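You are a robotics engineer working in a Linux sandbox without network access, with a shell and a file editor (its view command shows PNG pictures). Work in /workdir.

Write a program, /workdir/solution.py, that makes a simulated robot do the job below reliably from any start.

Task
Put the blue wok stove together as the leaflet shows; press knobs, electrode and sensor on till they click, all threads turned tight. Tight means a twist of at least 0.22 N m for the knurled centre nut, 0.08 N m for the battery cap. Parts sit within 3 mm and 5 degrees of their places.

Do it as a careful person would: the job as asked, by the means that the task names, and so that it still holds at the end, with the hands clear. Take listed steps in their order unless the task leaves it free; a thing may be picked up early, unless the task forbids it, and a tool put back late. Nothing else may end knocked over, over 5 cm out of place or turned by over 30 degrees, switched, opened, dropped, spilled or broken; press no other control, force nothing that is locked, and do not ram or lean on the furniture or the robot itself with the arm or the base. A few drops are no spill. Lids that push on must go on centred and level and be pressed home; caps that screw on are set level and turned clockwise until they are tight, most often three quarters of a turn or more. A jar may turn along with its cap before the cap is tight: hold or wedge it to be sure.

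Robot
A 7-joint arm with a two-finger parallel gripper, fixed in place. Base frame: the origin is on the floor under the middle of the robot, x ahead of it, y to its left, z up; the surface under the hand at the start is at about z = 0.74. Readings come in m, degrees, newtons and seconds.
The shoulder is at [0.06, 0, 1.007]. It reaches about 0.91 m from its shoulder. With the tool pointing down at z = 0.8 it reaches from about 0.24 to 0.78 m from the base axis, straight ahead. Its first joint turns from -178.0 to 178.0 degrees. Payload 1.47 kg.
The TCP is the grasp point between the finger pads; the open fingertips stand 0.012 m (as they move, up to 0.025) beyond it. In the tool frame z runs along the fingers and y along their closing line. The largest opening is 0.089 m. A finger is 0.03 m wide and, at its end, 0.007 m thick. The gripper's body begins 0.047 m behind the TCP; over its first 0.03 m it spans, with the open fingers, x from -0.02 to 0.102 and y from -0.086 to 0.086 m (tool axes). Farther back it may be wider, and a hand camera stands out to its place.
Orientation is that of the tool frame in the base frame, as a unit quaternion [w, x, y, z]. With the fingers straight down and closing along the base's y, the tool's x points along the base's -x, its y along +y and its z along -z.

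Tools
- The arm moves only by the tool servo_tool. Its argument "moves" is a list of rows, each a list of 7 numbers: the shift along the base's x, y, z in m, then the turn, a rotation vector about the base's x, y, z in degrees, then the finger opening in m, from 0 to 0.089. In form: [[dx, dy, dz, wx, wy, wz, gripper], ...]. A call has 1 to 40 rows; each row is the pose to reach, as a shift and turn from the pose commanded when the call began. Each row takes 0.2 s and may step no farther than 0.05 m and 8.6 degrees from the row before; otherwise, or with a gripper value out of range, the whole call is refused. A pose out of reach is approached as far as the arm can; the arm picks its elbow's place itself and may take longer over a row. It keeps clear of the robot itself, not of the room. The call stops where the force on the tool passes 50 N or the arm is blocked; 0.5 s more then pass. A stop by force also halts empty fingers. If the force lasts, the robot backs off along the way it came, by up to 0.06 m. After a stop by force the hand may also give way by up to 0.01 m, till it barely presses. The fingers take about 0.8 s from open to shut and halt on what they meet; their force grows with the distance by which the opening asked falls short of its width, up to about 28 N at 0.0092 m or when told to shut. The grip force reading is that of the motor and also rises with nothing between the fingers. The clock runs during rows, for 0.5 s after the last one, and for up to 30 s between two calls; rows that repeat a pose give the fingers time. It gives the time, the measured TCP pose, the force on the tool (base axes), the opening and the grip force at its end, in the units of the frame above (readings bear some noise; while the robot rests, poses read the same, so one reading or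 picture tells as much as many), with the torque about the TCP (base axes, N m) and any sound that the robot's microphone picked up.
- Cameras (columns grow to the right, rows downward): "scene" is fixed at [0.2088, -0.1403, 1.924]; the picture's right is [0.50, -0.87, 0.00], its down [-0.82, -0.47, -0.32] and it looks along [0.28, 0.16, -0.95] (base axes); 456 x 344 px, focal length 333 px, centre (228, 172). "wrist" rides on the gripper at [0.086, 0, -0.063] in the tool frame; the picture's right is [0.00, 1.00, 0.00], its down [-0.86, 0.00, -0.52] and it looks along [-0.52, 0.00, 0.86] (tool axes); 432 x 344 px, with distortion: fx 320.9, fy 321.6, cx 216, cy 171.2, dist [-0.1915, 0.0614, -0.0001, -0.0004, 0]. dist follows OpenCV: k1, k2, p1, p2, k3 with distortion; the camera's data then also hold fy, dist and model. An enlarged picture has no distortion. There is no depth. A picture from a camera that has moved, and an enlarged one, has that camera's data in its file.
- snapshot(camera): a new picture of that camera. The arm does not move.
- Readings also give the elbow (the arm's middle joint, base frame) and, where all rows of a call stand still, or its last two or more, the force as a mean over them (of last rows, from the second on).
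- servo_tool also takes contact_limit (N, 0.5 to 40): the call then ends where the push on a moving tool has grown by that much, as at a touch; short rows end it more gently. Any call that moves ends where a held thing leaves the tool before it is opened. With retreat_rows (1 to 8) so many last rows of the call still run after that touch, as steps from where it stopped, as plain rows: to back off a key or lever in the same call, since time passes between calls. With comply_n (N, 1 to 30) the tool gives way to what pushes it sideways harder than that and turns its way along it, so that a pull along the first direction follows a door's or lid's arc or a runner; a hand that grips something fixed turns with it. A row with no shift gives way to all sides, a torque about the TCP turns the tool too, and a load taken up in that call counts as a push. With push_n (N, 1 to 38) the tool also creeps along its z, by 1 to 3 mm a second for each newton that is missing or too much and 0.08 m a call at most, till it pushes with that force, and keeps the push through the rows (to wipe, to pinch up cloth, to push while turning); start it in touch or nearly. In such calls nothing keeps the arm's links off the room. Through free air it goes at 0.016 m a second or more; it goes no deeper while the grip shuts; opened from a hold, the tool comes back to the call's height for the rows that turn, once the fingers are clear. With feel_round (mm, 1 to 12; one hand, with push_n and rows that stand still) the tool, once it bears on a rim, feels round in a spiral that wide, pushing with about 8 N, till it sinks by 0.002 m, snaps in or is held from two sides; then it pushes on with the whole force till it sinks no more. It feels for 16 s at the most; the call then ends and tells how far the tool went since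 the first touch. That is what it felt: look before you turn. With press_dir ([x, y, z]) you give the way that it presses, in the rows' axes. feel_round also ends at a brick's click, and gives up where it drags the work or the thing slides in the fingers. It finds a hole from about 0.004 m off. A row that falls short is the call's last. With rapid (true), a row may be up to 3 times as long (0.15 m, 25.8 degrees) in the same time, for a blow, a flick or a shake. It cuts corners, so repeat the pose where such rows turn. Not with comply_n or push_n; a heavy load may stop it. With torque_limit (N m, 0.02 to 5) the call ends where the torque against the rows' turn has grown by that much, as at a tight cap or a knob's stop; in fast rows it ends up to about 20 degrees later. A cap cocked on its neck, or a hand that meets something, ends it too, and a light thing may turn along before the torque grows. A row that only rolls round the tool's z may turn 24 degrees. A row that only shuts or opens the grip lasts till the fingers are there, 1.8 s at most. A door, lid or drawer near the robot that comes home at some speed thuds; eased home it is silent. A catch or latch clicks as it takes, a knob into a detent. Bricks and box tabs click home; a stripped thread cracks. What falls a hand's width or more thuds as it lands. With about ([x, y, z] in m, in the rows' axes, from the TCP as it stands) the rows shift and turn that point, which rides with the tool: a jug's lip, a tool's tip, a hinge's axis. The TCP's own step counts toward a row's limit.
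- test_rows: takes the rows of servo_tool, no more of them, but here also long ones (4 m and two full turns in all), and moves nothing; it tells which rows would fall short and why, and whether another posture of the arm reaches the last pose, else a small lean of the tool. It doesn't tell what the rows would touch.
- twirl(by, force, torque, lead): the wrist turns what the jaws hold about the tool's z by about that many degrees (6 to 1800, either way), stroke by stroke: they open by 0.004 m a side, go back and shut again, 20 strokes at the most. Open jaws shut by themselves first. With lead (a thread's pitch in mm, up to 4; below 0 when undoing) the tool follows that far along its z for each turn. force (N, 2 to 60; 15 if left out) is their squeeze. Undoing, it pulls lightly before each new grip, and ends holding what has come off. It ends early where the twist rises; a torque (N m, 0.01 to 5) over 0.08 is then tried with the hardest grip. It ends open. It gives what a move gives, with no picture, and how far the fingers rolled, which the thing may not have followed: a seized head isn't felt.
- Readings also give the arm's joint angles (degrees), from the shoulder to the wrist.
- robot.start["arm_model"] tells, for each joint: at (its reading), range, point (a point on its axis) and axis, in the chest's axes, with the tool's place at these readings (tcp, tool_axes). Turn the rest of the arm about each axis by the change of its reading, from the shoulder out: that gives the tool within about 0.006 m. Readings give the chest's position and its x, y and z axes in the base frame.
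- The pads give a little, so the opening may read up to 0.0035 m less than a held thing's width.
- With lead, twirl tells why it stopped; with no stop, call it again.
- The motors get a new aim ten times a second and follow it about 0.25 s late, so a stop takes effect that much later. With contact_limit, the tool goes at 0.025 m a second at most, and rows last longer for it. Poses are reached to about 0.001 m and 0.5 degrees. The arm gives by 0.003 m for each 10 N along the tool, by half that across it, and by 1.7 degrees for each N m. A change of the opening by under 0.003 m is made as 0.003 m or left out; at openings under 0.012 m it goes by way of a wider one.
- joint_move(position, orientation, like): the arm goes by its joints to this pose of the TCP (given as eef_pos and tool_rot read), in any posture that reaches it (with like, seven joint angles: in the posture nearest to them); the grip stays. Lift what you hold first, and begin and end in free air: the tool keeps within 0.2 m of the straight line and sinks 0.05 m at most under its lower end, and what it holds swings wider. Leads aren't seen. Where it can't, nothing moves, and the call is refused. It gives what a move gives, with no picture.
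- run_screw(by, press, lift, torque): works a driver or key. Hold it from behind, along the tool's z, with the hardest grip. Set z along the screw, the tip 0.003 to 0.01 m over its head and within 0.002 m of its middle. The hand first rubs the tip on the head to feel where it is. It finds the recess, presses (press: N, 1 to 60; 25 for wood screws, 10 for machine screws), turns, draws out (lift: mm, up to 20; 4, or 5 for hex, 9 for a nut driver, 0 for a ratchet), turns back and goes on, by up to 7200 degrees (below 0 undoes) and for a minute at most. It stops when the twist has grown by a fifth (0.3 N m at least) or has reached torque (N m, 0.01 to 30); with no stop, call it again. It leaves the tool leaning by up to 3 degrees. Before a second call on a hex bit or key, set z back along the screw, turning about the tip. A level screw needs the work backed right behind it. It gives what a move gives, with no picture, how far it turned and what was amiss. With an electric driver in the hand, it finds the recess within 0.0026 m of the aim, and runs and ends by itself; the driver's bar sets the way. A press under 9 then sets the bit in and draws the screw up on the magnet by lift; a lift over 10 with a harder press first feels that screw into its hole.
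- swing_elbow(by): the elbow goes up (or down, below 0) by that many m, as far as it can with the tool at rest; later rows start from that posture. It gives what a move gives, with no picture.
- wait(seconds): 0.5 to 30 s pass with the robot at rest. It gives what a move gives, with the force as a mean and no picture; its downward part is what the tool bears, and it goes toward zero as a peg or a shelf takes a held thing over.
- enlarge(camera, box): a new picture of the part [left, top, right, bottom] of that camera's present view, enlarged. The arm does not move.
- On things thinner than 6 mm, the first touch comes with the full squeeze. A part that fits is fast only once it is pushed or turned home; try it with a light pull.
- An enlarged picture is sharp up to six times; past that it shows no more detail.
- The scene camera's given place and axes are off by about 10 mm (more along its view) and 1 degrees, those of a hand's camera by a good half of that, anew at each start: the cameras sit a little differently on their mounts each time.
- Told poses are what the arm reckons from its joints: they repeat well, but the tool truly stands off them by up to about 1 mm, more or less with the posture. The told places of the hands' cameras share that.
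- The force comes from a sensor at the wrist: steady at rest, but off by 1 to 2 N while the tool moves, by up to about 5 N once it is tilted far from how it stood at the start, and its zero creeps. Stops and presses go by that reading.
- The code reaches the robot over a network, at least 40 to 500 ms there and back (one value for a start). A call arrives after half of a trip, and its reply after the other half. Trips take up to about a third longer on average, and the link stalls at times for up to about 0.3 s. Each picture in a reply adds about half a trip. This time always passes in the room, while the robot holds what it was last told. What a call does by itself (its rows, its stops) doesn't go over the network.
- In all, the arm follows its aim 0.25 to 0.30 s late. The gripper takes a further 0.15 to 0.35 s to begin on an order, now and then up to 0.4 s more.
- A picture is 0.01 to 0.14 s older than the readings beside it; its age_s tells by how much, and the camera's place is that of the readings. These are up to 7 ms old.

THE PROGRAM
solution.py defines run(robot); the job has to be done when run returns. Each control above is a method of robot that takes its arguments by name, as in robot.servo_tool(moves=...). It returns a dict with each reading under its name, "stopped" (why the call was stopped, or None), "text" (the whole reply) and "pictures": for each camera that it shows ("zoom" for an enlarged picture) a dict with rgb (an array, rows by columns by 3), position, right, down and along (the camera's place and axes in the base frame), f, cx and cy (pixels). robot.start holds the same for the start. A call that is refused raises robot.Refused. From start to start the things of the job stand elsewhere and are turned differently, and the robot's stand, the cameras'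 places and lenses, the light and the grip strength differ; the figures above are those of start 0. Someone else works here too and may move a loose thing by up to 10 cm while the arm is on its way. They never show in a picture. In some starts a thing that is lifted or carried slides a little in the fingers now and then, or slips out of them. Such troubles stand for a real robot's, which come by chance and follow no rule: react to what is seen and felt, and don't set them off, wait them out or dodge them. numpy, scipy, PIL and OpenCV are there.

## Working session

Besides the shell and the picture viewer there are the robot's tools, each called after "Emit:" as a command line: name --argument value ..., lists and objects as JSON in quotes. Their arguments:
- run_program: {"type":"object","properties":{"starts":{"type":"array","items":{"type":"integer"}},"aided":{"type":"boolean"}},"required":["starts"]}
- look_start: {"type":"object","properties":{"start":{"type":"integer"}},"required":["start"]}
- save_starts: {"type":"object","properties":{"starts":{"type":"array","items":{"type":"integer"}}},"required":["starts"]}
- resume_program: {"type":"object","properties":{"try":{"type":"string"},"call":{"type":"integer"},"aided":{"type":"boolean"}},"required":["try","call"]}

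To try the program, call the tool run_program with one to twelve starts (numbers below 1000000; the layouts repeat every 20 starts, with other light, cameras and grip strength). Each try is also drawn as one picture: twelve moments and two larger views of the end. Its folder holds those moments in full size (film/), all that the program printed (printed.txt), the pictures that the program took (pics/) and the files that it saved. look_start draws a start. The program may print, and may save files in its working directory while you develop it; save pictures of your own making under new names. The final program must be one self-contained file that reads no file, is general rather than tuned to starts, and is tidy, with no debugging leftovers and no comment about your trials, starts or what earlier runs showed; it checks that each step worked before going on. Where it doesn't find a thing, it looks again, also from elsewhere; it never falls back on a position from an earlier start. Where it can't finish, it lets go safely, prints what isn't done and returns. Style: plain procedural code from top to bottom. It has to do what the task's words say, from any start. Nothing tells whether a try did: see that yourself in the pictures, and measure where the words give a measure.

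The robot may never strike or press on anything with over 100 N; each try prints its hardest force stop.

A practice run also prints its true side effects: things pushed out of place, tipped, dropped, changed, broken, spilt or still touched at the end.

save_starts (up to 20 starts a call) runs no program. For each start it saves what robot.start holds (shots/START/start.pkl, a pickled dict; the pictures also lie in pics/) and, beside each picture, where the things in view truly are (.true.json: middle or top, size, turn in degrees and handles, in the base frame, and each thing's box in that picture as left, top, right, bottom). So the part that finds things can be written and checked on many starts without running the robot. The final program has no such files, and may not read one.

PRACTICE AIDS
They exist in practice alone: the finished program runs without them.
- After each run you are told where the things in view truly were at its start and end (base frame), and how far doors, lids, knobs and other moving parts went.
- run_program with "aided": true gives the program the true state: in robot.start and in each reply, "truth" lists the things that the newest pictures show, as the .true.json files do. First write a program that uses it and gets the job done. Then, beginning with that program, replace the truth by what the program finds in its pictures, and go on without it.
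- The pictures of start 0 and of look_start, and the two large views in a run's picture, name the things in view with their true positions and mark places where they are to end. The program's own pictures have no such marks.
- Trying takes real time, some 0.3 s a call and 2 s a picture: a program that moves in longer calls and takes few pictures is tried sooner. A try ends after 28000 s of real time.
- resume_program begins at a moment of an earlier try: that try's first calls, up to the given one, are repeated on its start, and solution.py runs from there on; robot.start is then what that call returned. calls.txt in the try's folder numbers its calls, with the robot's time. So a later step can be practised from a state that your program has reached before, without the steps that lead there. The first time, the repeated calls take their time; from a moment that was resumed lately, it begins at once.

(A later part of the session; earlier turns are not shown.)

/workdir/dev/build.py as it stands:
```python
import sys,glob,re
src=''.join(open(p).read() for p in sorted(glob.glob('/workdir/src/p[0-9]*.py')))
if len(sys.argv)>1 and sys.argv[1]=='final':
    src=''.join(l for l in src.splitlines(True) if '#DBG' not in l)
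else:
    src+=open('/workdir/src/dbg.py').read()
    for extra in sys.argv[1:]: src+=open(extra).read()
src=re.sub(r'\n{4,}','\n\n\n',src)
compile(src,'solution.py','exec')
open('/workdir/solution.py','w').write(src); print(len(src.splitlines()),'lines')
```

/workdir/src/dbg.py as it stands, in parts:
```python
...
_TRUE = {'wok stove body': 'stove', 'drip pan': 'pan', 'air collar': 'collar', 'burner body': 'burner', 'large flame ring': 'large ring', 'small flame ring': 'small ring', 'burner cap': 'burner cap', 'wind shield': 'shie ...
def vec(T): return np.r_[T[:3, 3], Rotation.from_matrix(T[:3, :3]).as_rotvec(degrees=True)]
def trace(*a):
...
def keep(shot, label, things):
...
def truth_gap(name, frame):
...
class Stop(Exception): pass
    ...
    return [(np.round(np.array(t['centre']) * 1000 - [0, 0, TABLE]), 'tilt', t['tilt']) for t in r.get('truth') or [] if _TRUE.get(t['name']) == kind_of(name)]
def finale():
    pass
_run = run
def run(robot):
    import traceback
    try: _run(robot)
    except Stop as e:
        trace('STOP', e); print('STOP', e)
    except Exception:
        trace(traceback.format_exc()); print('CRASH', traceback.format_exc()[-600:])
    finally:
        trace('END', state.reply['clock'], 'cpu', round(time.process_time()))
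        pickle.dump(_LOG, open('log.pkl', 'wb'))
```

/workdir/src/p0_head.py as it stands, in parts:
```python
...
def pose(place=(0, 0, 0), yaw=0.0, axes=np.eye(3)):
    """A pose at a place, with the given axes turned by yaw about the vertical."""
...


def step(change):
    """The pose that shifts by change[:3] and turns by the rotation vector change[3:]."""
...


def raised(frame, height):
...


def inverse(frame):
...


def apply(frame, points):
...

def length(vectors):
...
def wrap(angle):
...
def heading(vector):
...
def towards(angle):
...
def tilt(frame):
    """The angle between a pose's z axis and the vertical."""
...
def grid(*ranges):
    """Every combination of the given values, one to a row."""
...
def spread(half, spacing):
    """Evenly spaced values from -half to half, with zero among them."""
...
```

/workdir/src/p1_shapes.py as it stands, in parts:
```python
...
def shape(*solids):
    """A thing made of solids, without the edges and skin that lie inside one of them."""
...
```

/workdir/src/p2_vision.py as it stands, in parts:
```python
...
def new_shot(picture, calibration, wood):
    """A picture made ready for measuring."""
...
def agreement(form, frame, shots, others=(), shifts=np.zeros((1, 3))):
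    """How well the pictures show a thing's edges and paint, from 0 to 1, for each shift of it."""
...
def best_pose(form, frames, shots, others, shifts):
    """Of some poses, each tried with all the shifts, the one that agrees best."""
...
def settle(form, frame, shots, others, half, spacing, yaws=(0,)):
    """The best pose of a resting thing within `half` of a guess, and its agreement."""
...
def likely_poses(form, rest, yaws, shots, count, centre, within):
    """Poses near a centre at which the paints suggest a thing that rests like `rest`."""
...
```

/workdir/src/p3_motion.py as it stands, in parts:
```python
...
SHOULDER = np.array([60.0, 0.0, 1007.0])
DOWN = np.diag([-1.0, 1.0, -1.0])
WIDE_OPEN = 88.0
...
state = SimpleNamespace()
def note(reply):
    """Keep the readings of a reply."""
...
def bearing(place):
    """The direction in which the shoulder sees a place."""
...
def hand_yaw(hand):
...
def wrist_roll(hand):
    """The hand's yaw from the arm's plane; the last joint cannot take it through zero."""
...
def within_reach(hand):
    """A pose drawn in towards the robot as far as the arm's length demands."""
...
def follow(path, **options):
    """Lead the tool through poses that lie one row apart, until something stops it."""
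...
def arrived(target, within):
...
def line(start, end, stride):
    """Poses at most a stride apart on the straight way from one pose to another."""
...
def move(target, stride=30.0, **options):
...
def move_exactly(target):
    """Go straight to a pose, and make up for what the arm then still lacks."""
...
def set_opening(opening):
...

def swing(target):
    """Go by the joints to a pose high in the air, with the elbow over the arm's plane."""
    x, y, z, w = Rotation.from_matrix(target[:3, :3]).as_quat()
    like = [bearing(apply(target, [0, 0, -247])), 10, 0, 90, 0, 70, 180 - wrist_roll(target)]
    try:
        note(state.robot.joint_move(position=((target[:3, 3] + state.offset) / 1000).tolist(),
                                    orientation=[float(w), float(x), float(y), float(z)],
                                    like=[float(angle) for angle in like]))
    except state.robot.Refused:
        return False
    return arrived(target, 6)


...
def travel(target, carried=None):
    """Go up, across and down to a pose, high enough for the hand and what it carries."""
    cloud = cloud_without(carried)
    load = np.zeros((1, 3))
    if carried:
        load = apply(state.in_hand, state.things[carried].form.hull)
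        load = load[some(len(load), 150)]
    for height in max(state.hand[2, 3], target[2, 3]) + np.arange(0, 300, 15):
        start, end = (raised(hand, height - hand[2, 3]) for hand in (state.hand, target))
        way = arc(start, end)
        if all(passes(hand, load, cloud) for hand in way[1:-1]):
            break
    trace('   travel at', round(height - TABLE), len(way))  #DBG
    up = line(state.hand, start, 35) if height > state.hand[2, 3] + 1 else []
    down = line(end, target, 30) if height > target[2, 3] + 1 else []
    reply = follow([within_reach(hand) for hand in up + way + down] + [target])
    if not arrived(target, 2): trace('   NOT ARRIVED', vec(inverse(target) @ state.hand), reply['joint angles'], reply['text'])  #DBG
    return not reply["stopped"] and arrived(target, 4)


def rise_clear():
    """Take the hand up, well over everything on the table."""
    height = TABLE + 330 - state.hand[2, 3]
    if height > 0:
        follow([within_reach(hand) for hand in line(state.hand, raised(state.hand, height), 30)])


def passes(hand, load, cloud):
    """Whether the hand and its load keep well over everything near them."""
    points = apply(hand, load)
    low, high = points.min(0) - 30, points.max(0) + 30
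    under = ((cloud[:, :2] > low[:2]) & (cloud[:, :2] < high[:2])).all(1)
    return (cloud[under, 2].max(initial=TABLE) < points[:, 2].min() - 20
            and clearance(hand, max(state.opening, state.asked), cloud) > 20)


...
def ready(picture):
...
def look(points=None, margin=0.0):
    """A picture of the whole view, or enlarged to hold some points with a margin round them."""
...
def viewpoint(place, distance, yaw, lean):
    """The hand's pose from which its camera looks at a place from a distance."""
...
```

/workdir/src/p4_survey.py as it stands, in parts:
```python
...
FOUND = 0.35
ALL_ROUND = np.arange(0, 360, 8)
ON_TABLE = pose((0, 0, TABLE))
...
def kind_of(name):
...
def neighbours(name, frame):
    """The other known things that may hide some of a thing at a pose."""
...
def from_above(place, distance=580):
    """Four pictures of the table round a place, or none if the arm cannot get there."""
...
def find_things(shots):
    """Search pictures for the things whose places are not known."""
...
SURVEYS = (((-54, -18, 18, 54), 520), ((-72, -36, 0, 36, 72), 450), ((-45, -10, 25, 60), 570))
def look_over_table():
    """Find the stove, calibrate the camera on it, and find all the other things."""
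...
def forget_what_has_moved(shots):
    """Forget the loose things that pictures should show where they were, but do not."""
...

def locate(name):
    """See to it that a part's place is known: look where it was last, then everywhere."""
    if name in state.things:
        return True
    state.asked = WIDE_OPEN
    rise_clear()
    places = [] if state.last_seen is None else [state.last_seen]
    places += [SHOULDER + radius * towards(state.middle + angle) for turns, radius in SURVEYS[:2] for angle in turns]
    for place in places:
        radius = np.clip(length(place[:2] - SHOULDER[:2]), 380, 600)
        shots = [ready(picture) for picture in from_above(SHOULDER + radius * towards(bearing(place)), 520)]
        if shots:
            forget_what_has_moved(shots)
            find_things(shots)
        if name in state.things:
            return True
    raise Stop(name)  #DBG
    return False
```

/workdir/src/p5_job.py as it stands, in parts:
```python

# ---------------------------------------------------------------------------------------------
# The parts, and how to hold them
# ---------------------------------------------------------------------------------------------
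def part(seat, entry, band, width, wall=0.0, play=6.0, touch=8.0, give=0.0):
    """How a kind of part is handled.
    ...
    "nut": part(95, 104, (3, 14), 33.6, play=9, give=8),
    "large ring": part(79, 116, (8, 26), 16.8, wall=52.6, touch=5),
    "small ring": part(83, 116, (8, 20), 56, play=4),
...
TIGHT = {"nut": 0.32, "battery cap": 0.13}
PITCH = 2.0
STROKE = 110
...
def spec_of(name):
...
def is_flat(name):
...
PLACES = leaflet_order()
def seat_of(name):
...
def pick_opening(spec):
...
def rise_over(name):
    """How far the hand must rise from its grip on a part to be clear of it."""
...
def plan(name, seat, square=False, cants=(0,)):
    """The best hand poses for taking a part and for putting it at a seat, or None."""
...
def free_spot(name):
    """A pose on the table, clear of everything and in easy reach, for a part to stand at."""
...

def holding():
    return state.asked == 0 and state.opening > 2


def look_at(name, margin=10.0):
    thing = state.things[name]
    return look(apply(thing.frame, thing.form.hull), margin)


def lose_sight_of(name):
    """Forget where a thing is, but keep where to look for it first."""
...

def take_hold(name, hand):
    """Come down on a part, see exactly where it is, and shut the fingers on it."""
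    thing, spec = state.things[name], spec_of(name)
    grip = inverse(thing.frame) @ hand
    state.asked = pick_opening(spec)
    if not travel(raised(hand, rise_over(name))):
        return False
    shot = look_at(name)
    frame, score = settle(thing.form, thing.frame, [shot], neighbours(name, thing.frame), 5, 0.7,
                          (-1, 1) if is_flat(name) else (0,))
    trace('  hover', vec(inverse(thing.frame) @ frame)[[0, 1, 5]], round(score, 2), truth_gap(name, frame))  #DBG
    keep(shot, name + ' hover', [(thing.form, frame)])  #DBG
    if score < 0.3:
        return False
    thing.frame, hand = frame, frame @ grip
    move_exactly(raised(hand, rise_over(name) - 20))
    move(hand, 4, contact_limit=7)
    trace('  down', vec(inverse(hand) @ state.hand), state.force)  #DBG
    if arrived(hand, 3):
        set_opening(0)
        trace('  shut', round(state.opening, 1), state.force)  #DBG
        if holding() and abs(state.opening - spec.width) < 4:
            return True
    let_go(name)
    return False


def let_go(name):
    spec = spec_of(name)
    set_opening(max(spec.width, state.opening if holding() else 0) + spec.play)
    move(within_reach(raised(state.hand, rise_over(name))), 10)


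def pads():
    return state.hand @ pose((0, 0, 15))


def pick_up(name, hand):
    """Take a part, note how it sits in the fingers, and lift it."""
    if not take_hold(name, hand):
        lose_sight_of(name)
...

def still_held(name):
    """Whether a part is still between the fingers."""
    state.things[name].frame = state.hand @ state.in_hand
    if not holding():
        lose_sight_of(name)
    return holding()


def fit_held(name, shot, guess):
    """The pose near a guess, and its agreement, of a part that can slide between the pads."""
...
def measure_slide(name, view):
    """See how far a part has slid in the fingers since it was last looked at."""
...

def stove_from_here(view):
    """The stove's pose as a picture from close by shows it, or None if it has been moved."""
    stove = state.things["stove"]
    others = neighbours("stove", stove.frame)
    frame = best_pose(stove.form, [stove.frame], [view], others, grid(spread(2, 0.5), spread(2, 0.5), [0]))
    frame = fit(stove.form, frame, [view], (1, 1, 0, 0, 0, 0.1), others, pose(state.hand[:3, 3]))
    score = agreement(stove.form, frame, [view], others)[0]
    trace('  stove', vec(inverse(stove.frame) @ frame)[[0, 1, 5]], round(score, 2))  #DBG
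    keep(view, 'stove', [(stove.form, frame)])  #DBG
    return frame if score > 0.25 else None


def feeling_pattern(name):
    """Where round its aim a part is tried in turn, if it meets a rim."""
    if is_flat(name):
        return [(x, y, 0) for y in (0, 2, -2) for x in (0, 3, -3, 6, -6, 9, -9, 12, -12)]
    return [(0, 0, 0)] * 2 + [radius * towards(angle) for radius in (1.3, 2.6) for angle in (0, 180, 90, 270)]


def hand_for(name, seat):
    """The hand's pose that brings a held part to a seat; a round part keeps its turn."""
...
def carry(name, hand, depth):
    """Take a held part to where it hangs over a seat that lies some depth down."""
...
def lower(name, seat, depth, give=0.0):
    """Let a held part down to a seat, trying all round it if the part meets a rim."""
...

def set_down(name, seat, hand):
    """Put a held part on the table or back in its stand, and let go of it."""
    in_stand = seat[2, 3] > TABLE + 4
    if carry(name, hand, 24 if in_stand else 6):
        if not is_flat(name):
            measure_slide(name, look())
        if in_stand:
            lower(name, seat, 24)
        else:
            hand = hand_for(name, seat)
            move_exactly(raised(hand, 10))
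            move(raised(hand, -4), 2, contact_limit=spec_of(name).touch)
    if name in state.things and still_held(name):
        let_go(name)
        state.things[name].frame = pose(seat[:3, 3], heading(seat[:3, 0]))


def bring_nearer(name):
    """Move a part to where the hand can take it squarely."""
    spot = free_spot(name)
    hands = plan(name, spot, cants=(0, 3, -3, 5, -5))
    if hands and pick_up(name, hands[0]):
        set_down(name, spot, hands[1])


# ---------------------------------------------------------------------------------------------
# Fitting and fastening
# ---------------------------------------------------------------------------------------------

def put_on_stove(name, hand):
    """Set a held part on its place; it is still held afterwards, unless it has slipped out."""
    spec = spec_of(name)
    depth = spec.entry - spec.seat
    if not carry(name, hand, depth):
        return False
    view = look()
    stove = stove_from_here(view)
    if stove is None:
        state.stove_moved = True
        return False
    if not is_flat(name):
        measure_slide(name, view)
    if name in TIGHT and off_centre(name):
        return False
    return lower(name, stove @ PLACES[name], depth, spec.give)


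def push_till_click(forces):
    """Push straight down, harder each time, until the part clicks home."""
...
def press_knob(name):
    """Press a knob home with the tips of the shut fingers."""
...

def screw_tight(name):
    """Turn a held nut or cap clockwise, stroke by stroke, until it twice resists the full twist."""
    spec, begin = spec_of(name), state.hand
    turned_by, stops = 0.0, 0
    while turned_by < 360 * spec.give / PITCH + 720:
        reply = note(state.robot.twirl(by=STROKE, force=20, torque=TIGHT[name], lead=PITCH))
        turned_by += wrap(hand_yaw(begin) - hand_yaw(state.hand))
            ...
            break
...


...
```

```bash
cd /workdir && cat dev/kept.py dev/sum.py; head -30 dev/off.py; for s in 1 3 4 5 8 9; do awk '/^==/{n=$2" "$3} /^  stove/{if ($NF<0.4) printf "%s:%s  ", n, $NF}' runs/014_start$s/trace.txt; echo; done
```

```text
# usage: kept.py rundir out cols scale pattern|idx...
exec(open('/workdir/dev/off.py').read())
import re
L=pickle.load(open(glob.glob('/workdir/runs/'+sys.argv[1]+'*/log.pkl')[0],'rb')); sc=float(sys.argv[4]); ims=[]
def shot_of(i):
    p=L['pictures'][i]; z=new_shot(p,p['cal'],p['wood'] if p['wood'] is not None else np.array([4.7,.26,0])); z.rgb=p['rgb']; return z
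for a in sys.argv[5:]:
    if re.fullmatch(r'\d+(-\d+)?',a):
        r=list(map(int,a.split('-'))); items=[(i,'',[]) for i in range(r[0],min(r[-1]+1,len(L['pictures'])))]
    else: items=[k for k in L['kept'] if re.search(a,k[1])]
    for i,label,things in items:
        z=shot_of(i); im=draw(z,[(SHAPES[k],T) for k,T in things],sc)
        cv2.putText(im,f'{i} {label}',(3,15),0,0.5,(0,255,255),1); ims.append(im)
mont(ims,int(sys.argv[3]),sys.argv[2])
# compact view of what was unusual in runs: sum.py prefix
import sys,glob,re,numpy as np
def nums(s): return [float(x) for x in re.findall(r'-?\d+\.?\d*(?:e-?\d+)?',s)]
for d in sorted(sum([glob.glob('/workdir/runs/%s*'%a) for a in sys.argv[1:]],[]),key=lambda d:(d.split('/')[-1][:3],int(d.split('start')[-1]))):
    try: lines=open(d+'/trace.txt').read().splitlines()
    except Exception: print(d,'no trace'); continue
    print('#',d.split('/')[-1],open(d+'/printed.txt').read().strip()[-100:].replace('\n',' ') if 1 else '',lines[-1])
    name='survey'; out={}
    for l in lines:
        l=re.sub(r'\s+',' ',l.strip()).replace('[ ','[').replace(' ]',']').replace('np.float64','').replace('array','')
        if l.startswith('=='): name=' '.join(l.split()[1:-1]); plans=0; low=0; continue
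        o=out.setdefault(name,[]); k=l.split(' ')[0]; v=nums(l)
        if k=='plan':
            plans+=1
            if plans>1 or 'None' in l: o.append('PLAN'+(' None' if 'None' in l else ''))
        elif k=='hover':
            if v[3]<0.35 or max(map(abs,v[:2]))>2.5: o.append(l[:90])
        elif k=='down':
            if max(map(abs,v[:3]))>1.6: o.append(l)
        elif k=='slide':
            t=nums(l.split('TRUE')[1]) if 'TRUE' in l else [0]*4
            if max(map(abs,v[:6]))>1.6 or max(v[6:8])<0.15 or 2.2<max(map(abs,t[:3]))<20: o.append('slide %s %s T%s'%(np.round(v[:6],1).tolist(),v[6:8],np.round(t[:4],1).tolist()))
        elif k=='stove' and name!='survey':
            if v[3]<0.35 or max(map(abs,v[:2]))>2: o.append(l)
        elif k=='lowered':
            if v[5]>2.5 or any(v[:2]): o.append('low%s h%s'%(v[:2],v[5]))
        elif k=='pushed':
            if v[0] not in (25,33): o.append(l)
        elif k=='screwed': 
            if v[1]!=2 or not (abs(v[0]-1480)<120 or abs(v[0]-740)<80): o.append(l)
        elif k=='ended':
            t=nums(l.split('TRUE')[1]) if 'TRUE' in l else [0]*4
            if np.linalg.norm(v[:3])>2.2 or v[3]>2.5 or v[4]<0.33 or (2.6<np.linalg.norm(t[:3])<20) or t[3]>2: o.append(l[:100])
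        elif k=='HEARD':
            if 'snap' not in l: o.append(l)
        elif k in('LOST','MOVED','STOP','NOT','stopped:','File','Traceback') or 'Error' in k or k.isupper() and k!='END': o.append(l[:170])
        elif k=='found' and name!='survey': o.append(l[:120])
    for n,o in out.items():
        if o: print('  ',n+':',' | '.join(o[:int(__import__('os').environ.get('N',14))]))
"""offline harness"""
import pickle,glob,sys,time,os
def load_src(*parts):
    src=''.join(open('/workdir/src/'+p).read() for p in parts)
    exec(compile(src,'src','exec'),globals())
load_src(*[os.path.basename(p) for p in sorted(glob.glob('/workdir/src/p[0-3]*.py'))])
np.set_printoptions(precision=2,suppress=True,linewidth=170)
if 'paint_odds' not in globals():
    def paint_odds(soft): return None
NAMES={'wok stove body':'stove','drip pan':'pan','air collar':'collar','burner body':'burner','large flame ring':'large ring','small flame ring':'small ring','burner cap':'burner cap','wind shield':'shield','igniter battery':'battery','pan support':'support','knurled centre nut':'nut','spark electrode':'electrode','flame sensor':'sensor','battery cap':'battery cap','valve knob':'knob'}
def true_pose(t):
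    k=NAMES[t['name']]; c=np.array(t['centre'])*1000; z=t['foot_top_z'][0]*1000
    if k=='stove': return pose((*(c+26*towards(t['yaw']+90))[:2],z),t['yaw']+90)
    if k=='support': return pose((*(c+16.6*towards(t['yaw']))[:2],z),t['yaw'])
    return pose((*c[:2],z),0)
def survey_log(s):
    L=pickle.load(open(glob.glob('/workdir/runs/01[01]_start%d/log.pkl'%s)[0],'rb'))
    T={}
    for l in L:
        for t in l['truth'] or []: T[(t['name'],tuple(t['centre']))]=t
    return L,[(NAMES[t['name']],true_pose(t)) for t in T.values() if t['name'] in NAMES]
def log_shot(l,cal=np.eye(4),wood=np.array([4.77,.26,0.])):
    l['pic']['opening']=l['width']*1000; s=new_shot(l['pic'],cal,wood); s.rgb=l['pic']['rgb']; return s
def draw(shot,things,sc=1,others=(),im=None,col=(255,0,255)):
    if im is None: im=cv2.resize(shot.rgb[:,:,::-1],None,fx=sc,fy=sc,interpolation=cv2.INTER_CUBIC)
    for form,fr in things:
        P,_=seen_edges(shot,form,fr,others)
        for u,v in (project(shot,P)+.5)*sc-.5: cv2.circle(im,(int(round(u*16)),int(round(v*16))),10,col,-1,cv2.LINE_AA,4)
    return im
def mont(ims,cols,out):
support 1:0.37  support 2:0.38  support 3:0.38  support 3:0.38  
support 1:0.37  support 2:0.36  
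support 1:0.33  support 2:0.36  support 2:0.39  support 2:0.35  support 3:0.35  support 3:0.36  support 3:0.39  support 3:0.36  support 3:0.39  
support 1:0.39  support 2:0.37  
support 1:0.34  
sensor 580.7:0.37  support 1:0.33  support 2:0.37  support 3:0.38  knob 1:0.29  
```

```bash
cd /workdir && cat > tmp/t1.py <<'EOF'
exec(open('/workdir/dev/off.py').read())
import re
rng=np.random.default_rng(0)
for run in ('014_start9','014_start8'):
    L=pickle.load(open('/workdir/runs/%s/log.pkl'%run,'rb'))
    rows=[]
    for i,label,things in [k for k in L['kept'] if k[1]=='stove'][::2]:
        p=L['pictures'][i]; z=new_shot(p,p['cal'],p['wood']); form=SHAPES['stove']; T=things[0][1]
        others=[(SHAPES[k.rstrip(' 0123456789')],F) for k,F in p['things'].items() if k not in('stove','leaflet') and length((F-T)[:2,3])<330]
        good=agreement(form,T,[z],others)[0]
        bad=[]
        for d in (8,15,30,50,80):
            G=pose(d*towards(rng.uniform(0,360)))@T
            f=best_pose(form,[G],[z],others,grid(spread(2,.5),spread(2,.5),[0]))
            f=fit(form,f,[z],(1,1,0,0,0,.1),others,pose(z.hand[:3,3]))
            bad.append(agreement(form,f,[z],others)[0])
        rows.append('%.2f|%.2f'%(good,max(bad)))
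    print(run,' '.join(rows))
EOF
python3 tmp/t1.py
```

```text
014_start9 0.63|0.33 0.56|0.32 0.51|0.21 0.57|0.26 0.61|0.36 0.56|0.16 0.50|0.13 0.52|0.56 0.37|0.18 0.56|0.55 0.42|0.17 0.50|0.31 0.47|0.14 0.55|0.56 0.59|0.12 0.66|0.10 0.44|0.13 0.61|0.18 0.52|0.19
014_start8 0.71|0.37 0.66|0.31 0.62|0.17 0.71|0.22 0.65|0.32 0.67|0.70 0.65|0.18 0.59|0.60 0.66|0.46 0.57|0.57 0.47|0.45 0.49|0.38 0.47|0.44 0.55|0.18 0.62|0.62 0.71|0.26 0.49|0.13 0.64|0.22 0.53|0.14
```

```bash
cd /workdir && cat > tmp/t1.py <<'EOF'
exec(open('/workdir/dev/off.py').read())
import re
rng=np.random.default_rng(0)
far=grid(spread(105,3),spread(105,3),[0]); far=far[(length(far)>5)&(length(far)<108)]
def test(G,z,others,form):
    f=best_pose(form,[G],[z],others,grid(spread(2,.5),spread(2,.5),[0]))
    f=fit(form,f,[z],(1,1,0,0,0,.1),others,pose(z.hand[:3,3]))
    s=agreement(form,f,[z],others,np.vstack([[0,0,0],far]))
    return f,s[0],s[0]/s[1:].max()
for run in ('014_start9','014_start4'):
    L=pickle.load(open('/workdir/runs/%s/log.pkl'%run,'rb'))
    goods=[];bads=[];t0=time.time()
    for i,label,things in [k for k in L['kept'] if k[1]=='stove']:
        p=L['pictures'][i]; z=new_shot(p,p['cal'],p['wood']); form=SHAPES['stove']; T=things[0][1]
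        others=[(SHAPES[k.rstrip(' 0123456789')],F) for k,F in p['things'].items() if k not in('stove','leaflet') and length((F-T)[:2,3])<330]
        goods.append(test(T,z,others,form)[2])
        G=pose(rng.uniform(10,100)*towards(rng.uniform(0,360)))@T@pose(yaw=rng.choice([0,0,10,-20]))
        f,s,r=test(G,z,others,form)
        if length((f-T)[:2,3])>2: bads.append(r)
    print(run,np.sort(goods)[:12],np.sort(bads)[-12:],(time.time()-t0)/len(goods)/2)
EOF
python3 tmp/t1.py
```

```text
014_start9 [1.61 1.96 2.07 2.09 2.17 2.22 2.33 2.5  2.55 2.6  2.62 2.65] [0.12 0.12 0.15 0.18 0.2  0.21 0.24 0.26 0.26 0.35 0.39 1.4 ] 0.20285535799829582
014_start4 [1.75 1.79 1.85 1.86 1.86 1.92 1.92 1.97 2.06 2.09 2.1  2.21] [0.18 0.19 0.22 0.31 0.33 0.36 0.45 0.46 0.63 0.64 0.68 0.72] 0.213914754986763
```

```bash
cd /workdir && python3 - <<'EOF'
import re
p='src/p3_motion.py'; s=open(p).read()
old=s[s.index('    up = line(state.hand, start, 35)'):s.index('def rise_clear')]
new='''    up = line(state.hand, start, 20 if carried else 35) if height > state.hand[2, 3] + 1 else []
    down = line(end, target, 30) if height > target[2, 3] + 1 else []
    up, way, down = ([within_reach(hand) for hand in leg] for leg in (up, way, down))
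    for leg in (up, way, down + [target]) if carried else [up + way + down + [target]]:
        if leg and (follow(leg)["stopped"] or (carried and not grip_unchanged())):
            trace('   INTERRUPTED', vec(inverse(target) @ state.hand), state.opening)  #DBG
            return False
    if not arrived(target, 2): trace('   NOT ARRIVED', vec(inverse(target) @ state.hand), state.reply['joint angles'])  #DBG
    return arrived(target, 4)


'''
s=s.replace(old,new)
s=s.replace('''def swing(target):''','''def holding():
    return state.asked == 0 and state.opening > 2


def grip_unchanged():
    """Whether the fingers stand as when they shut; a part that tips in them pries them apart."""
    return holding() and abs(state.opening - state.shut_on) < 2.5


def swing(target):''')
s=s.replace('low, high = points.min(0) - 30, points.max(0) + 30','low, high = points.min(0) - 45, points.max(0) + 45')
open(p,'w').write(s)

p='src/p5_job.py'; s=open(p).read()
s=s.replace('''def holding():
    return state.asked == 0 and state.opening > 2


''','')
s=s.replace('"large ring": part(79, 116, (8, 26)','"large ring": part(79, 116, (6, 26)')
a=s.index('def take_hold'); b=s.index('def still_held')
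s=s[:a]+'''def take_hold(name, hand):
    """Come down on a part, see exactly where it is, and shut the fingers on it."""
    thing, spec = state.things[name], spec_of(name)
    grip = inverse(thing.frame) @ hand
    state.asked = pick_opening(spec)
    if not travel(raised(hand, rise_over(name))):
        return False
    shot = look_at(name)
    frame, score = settle(thing.form, thing.frame, [shot], neighbours(name, thing.frame), 5, 0.7,
                          (-1, 1) if is_flat(name) else (0,))
    trace('  hover', vec(inverse(thing.frame) @ frame)[[0, 1, 5]], round(score, 2), truth_gap(name, frame))  #DBG
    keep(shot, name + ' hover', [(thing.form, frame)])  #DBG
    if score < 0.3:
        return False
    thing.frame, hand = frame, frame @ grip
    move_exactly(raised(hand, rise_over(name) - 20))
    move(hand, 4, contact_limit=7)
    trace('  down', vec(inverse(hand) @ state.hand), state.force)  #DBG
    if arrived(hand, 3):
        set_opening(0)
        state.shut_on = state.opening
        trace('  shut', round(state.opening, 1), state.force)  #DBG
        if holding() and abs(state.opening - spec.width) < 4:
            return True
    let_go(name)
    return False


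def let_go(name, play=None):
    spec = spec_of(name)
    set_opening(max(spec.width, state.opening if holding() else 0) + (play or spec.play))
    move(within_reach(raised(state.hand, rise_over(name))), 10)


def pads():
    return state.hand @ pose((0, 0, 15))


def grasp(name, hand):
    """Take hold of a part, and note how it sits in the fingers."""
    if not take_hold(name, hand):
        lose_sight_of(name)
        return False
    thing = state.things[name]
    state.taken_from = thing.frame
    if is_flat(name):
        in_hand = inverse(state.hand) @ thing.frame
        side = np.sign(in_hand[1, 1])
        up = in_hand[:3, 2] * [1, 0, 1] / length(in_hand[[0, 2], 2])
        state.in_hand = pose(in_hand[:3, 3] * [1, 0, 1], axes=np.c_[np.cross([0, side, 0], up), [0, side, 0], up])
    else:
        shot = look_at(name)
        others = neighbours(name, thing.frame)
        thing.frame, _ = settle(thing.form, thing.frame, [shot], others, 8 if spec_of(name).wall else 2, 0.5)
        state.in_hand = inverse(state.hand) @ thing.frame
        seen, score = fit_held(name, shot, thing.frame)
        state.seen_in_hand = inverse(state.hand) @ seen
        trace('  held', vec(inverse(state.taken_from) @ thing.frame)[:2], 'free', vec(state.seen_in_hand @ inverse(state.in_hand)), round(score, 2))  #DBG
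        keep(shot, name + ' held', [(thing.form, thing.frame)])  #DBG
    return True


def comes_free(height, force):
    """Lift what is held, unless it is fast; then the hand goes back to where it was."""
    begin = state.hand
    fast = move(raised(begin, height), height / 7, contact_limit=force)["stopped"] and holding()
    if fast:
        trace('  fast after', round(state.hand[2, 3] - begin[2, 3], 1), state.force)  #DBG
        move(begin, 2, contact_limit=force + 5)
    return not fast


'''+s[b:]
a=s.index('def stove_from_here'); b=s.index('def feeling_pattern')
s=s[:a]+'''def stove_from_here(view):
    """The stove's pose as a picture from close by shows it, or None if it has been moved."""
    stove = state.things["stove"]
    others = neighbours("stove", stove.frame)
    frame = best_pose(stove.form, [stove.frame], [view], others, grid(spread(2, 0.5), spread(2, 0.5), [0]))
    frame = fit(stove.form, frame, [view], (1, 1, 0, 0, 0, 0.1), others, pose(state.hand[:3, 3]))
    shifts = grid(spread(105, 3), spread(105, 3), [0])
    scores = agreement(stove.form, frame, [view], others, shifts)
    here, elsewhere = scores[length(shifts) < 1].max(), scores[length(shifts) > 5].max()
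    trace('  stove', vec(inverse(stove.frame) @ frame)[[0, 1, 5]], round(here, 2), round(here / elsewhere, 2))  #DBG
    keep(view, 'stove', [(stove.form, frame)])  #DBG
    state.stove_moved = here < 1.2 * elsewhere
    return None if state.stove_moved else frame


'''+s[b:]
a=s.index('def set_down'); b=s.index('# ---------------------------------------------------------------------------------------------\n# Fitting and')
s=s[:a]+'''def set_down(name, seat, hand):
    """Put a held part on the table or back in its stand, and let go of it."""
    in_stand = seat[2, 3] > TABLE + 4
    if not (grip_unchanged() and carry(name, hand, 28 if in_stand else 6)):
        if holding():
            ease_down(name, hand)
        return
    if not is_flat(name):
        measure_slide(name, look())
    if not (in_stand and lower(name, seat, 28)) and holding():
        hand = hand_for(name, seat)
        move_exactly(raised(hand, max(10, state.hand[2, 3] - hand[2, 3] - 18)))
        move(raised(hand, -4), 2, contact_limit=spec_of(name).touch)
    if name in state.things and still_held(name):
        let_go(name)
        state.things[name].frame = seat


def ease_down(name, hand):
    """Lower a part that hangs askew in the fingers until it touches, and let go of it there."""
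    trace('  EASE DOWN', state.opening)  #DBG
    hanging = 2 * state.things[name].form.radius
    if length((state.hand - hand)[:2, 3]) > 10:
        state.in_hand, state.shut_on = pose((0, 0, hanging)) @ state.in_hand, state.opening
        travel(raised(hand, hanging + 20), name)
    move(raised(state.hand, hand[2, 3] - state.hand[2, 3]), 5, contact_limit=10)
    state.things[name].frame = hand @ state.in_hand
    let_go(name, play=25)
    lose_sight_of(name)


def bring_nearer(name):
    """Move a part to where the hand can take it squarely."""
    spot = free_spot(name)
    hands = plan(name, spot, cants=(0, 3, -3, 5, -5))
    if hands and grasp(name, hands[0]):
        if not comes_free(35, 15):
            let_go(name)
        elif still_held(name):
            set_down(name, spot, hands[1])


'''+s[b:]
s=s.replace('''    if stove is None:
        state.stove_moved = True
        return False
''','''    if stove is None:
        return False
''')
a=s.index('def screw_tight')
s=s[:a]+'''def start_thread(name):
    """Turn a held nut or cap under a light push, until a pull shows that its thread has taken."""
    begin = state.hand
    for _ in range(3):
        move(state.hand @ pose(yaw=STROKE), push_n=4, torque_limit=TIGHT[name])
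        trace('  started', round(state.hand[2, 3] - begin[2, 3], 1), round(wrap(hand_yaw(begin) - hand_yaw(state.hand))), state.force, state.reply['stopped'])  #DBG
        if not comes_free(7, 9):
            return True
        move_exactly(raised(begin, 2))
    return False


def screw_tight(name):
    """Turn a held nut or cap clockwise, stroke by stroke, until it twice resists the full twist."""
    spec, begin = spec_of(name), state.hand
    if not start_thread(name):
        return False
    begin = raised(begin, state.hand[2, 3] - begin[2, 3])
    left = max(0, apply(state.hand, state.in_hand[:3, 3])[2] - seat_of(name)[2, 3])
    turned_by, stops = 0.0, 0
    for _ in range(round(360 * spec.give / PITCH / STROKE) + 8):
        set_opening(spec.width + spec.play)
        move_exactly(raised(begin, -min(PITCH * turned_by / 360, left)))
        reply = note(state.robot.twirl(by=STROKE, force=20, torque=TIGHT[name], lead=PITCH))
        turned_by += wrap(hand_yaw(begin) - hand_yaw(state.hand))
        stops = stops + 1 if "torque" in (reply["stopped"] or "") else 0
        if stops == 2:
            break
    set_opening(spec.width + spec.play)
    trace('  screwed', round(turned_by + STROKE), stops, round(left, 1))  #DBG
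    return stops == 2


def sits_right(name):
    """Look at a part that has been let go, and tell whether it is at its place."""
    thing, flat = state.things[name], is_flat(name)
    if flat:
        middle = apply(seat_of(name), thing.form.middle)
        travel(min((viewpoint(middle, 230, heading(seat_of(name)[:3, 0]) + side, 0) for side in (90, -90)),
                   key=lambda hand: abs(wrist_roll(hand) - 180)))
    stove = stove_from_here(look())
    seat = thing.frame = seat_of(name) if stove is None else stove @ PLACES[name]
    shot = look_at(name, 14)
    others = neighbours(name, seat)
    leaning = [seat @ step([0, 0, 0, 0, angle, 0]) for angle in (spread(9, 1) if flat else (0,))]
    shifts = grid(spread(2, 1), spread(2, 1), [0] if flat else np.arange(-3, 10, 0.5))
    frame = fit(thing.form, best_pose(thing.form, leaning, [shot], others, shifts), [shot],
                (2, 2, 0, 2, 2, 1) if flat else (2, 2, 2, 2, 2, 0), others)
    score = agreement(thing.form, frame, [shot], others)[0]
    gap = apply(frame, thing.form.middle) - apply(seat, thing.form.middle)
    trace('  ended', gap, round(tilt(frame), 1), round(score, 2), truth_gap(name, seat))  #DBG
    keep(shot, name + ' ended', [(thing.form, frame)])  #DBG
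    thing.frame = frame
    if score < 0.25:
        lose_sight_of(name)
    return score >= 0.25 and length(gap) < 2.7 and tilt(frame) < (2 if flat else 3.5)


def fasten(name):
    """Let go of a part that has been put on, after making it fast in its own way."""
    state.clicked = False
    if name in TIGHT:
        fast = screw_tight(name)
    else:
        fast = name not in SOCKETS or push_till_click((25, 35))
    if not fast and holding():
        return False
    let_go(name)
    if kind_of(name) == "knob":
        fast = press_knob(name)
        move(raised(state.hand, 25), 10)
        set_opening(60)
    if fast and (name in SOCKETS or kind_of(name) == "knob"):
        state.things[name].frame = seat_of(name)
        return True
    return sits_right(name) and fast


def fit_part(name):
    """One attempt at taking a part, putting it on the stove and fastening it there."""
    if (state.stove_moved and not find_stove_again()) or not locate(name):
        return False
    hands = plan(name, seat_of(name), square=name in TIGHT)
    if hands is None:
        bring_nearer(name)
        return False
    if not grasp(name, hands[0]):
        return False
    if comes_free(35, 15):
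        placed = still_held(name) and put_on_stove(name, hands[1])
    else:
        placed = length((state.taken_from - seat_of(name))[:2, 3]) < 4
    if placed and fasten(name):
        return True
    if holding() and grip_unchanged() and not comes_free(35, 15):
        let_go(name)
    elif name in state.things and state.asked == 0 and still_held(name):
        set_down(name, state.taken_from, hands[0])
    return False


def run(robot):
    state.robot, state.things, state.fitted = robot, {}, []
    state.offset, state.calibration, state.asked = np.zeros(3), np.eye(4), WIDE_OPEN
    state.last_seen, state.stove_moved, state.clicked = None, False, False
    wrist = robot.start["pictures"]["wrist"]
    state.picture_size, state.focal = np.array(wrist["rgb"].shape[1::-1], float), wrist["f"]
    note(robot.start)
    look_over_table()
    for name in PLACES:
        trace('==', name, state.reply['clock'])  #DBG
        if not any(fit_part(name) for _ in range(6)):
            break
        state.fitted.append(name)
    rise_clear()
    undone = [name for name in PLACES if name not in state.fitted]
    print("Not done: " + ", ".join(undone) if undone else "The stove is put together.")
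    finale()  #DBG
'''
open(p,'w').write(s)

p='src/p4_survey.py'; s=open(p).read()
a=s.index('def locate(name)')
s=s[:a]+'''def shots_over(place):
    """Pictures from high over a place, or from as near to that as the arm gets."""
    radius = np.clip(length(place[:2] - SHOULDER[:2]), 380, 600)
    return [ready(picture) for picture in from_above(SHOULDER + radius * towards(bearing(place)), 520)]


def locate(name):
    """See to it that a part's place is known: look where it was last, then everywhere."""
    if name in state.things:
        return True
    state.asked = WIDE_OPEN
    rise_clear()
    places = [] if state.last_seen is None else [state.last_seen]
    places += [SHOULDER + radius * towards(state.middle + angle) for turns, radius in SURVEYS[:2] for angle in turns]
    for place in places:
        shots = shots_over(place)
        if shots:
            forget_what_has_moved(shots)
            find_things(shots)
        if name in state.things:
            return True
    raise Stop(name)  #DBG
    return False


def find_stove_again():
    """Find the stove after it has been moved; the parts that are on it have gone along."""
    stove = state.things["stove"]
    state.asked = WIDE_OPEN
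    rise_clear()
    shots = shots_over(stove.frame[:3, 3])
    guesses = likely_poses(stove.form, ON_TABLE, ALL_ROUND, shots, 3, stove.frame[:3, 3], 220) if shots else []
    found = [settle(stove.form, guess, shots, [(state.things[name].form, guess @ PLACES[name]) for name in state.fitted],
                    15, 1.5, spread(6, 1.5)) for guess in [stove.frame, *guesses] if shots]
    frame, score = max(found, key=lambda item: item[1], default=(None, 0))
    trace('  STOVE AGAIN', frame is not None and vec(inverse(stove.frame) @ frame)[[0, 1, 5]], score)  #DBG
    if score > FOUND:
        change = frame @ inverse(stove.frame)
        for thing in [stove] + [state.things[name] for name in state.fitted]:
            thing.frame = change @ thing.frame
        state.stove_moved = False
    return not state.stove_moved
'''
open(p,'w').write(s)

p='src/dbg.py'; s=open(p).read()
s=s.replace('''def finale():
    pass
''','''def finale():
    if state.truth is None or 'stove' not in state.things: return
    stove = state.things['stove'].frame
    swing(viewpoint(apply(stove, [-35, 0, 50]), 400, bearing(stove[:3, 3]) + 180, 20))
    T = {(t['name'], tuple(t['centre'])): t for cam in ('scene', 'wrist') for t in state.robot.snapshot(camera=cam).get('truth') or []}.values()
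    c = [np.array(t['centre']) * 1000 for t in T if t['name'] == 'wok stove body'][0]
    frame = pose((*(c + 26 * stove[:3, 0])[:2], TABLE), heading(stove[:3, 0]))
    out = []
    for name, place in PLACES.items():
        mid = apply(frame @ place, SHAPES[kind_of(name)].middle)
        c = [t for t in T if _TRUE.get(t['name']) == kind_of(name)]
        if not c: out.append(name + ':?'); continue
        t = min(c, key=lambda t: length(np.array(t['centre']) * 1000 - mid))
        d = np.array(t['centre']) * 1000 - mid
        if length(d) > 1.9 or t['tilt'] > 1: out.append('%s:%s/%s' % (name, np.round(d, 1).tolist(), t['tilt']))
    trace('FINAL', ' '.join(out))
''')
open(p,'w').write(s)
EOF
sed -i 's/if v\[3\]<0.35 or max(map(abs,v\[:2\]))>2: o.append(l)/if v[4]<1.5 or max(map(abs,v[:2]))>2: o.append(l)/' dev/sum.py
python3 - <<'EOF'
p='/workdir/dev/sum.py'; s=open(p).read()
s=s.replace("        elif k=='pushed':","        elif k=='started':\n            if abs(v[1]-110)>6 or abs(v[0]+0.8)>2: o.append(l[:100])\n        elif k=='fast':\n            if 'nut' not in name and name!='battery cap' or v[0]>4: o.append(l)\n        elif k=='pushed':")
open(p,'w').write(s)
EOF
python3 dev/build.py && python3 -m pyflakes solution.py 2>/dev/null | head
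```

```text
1832 lines
```

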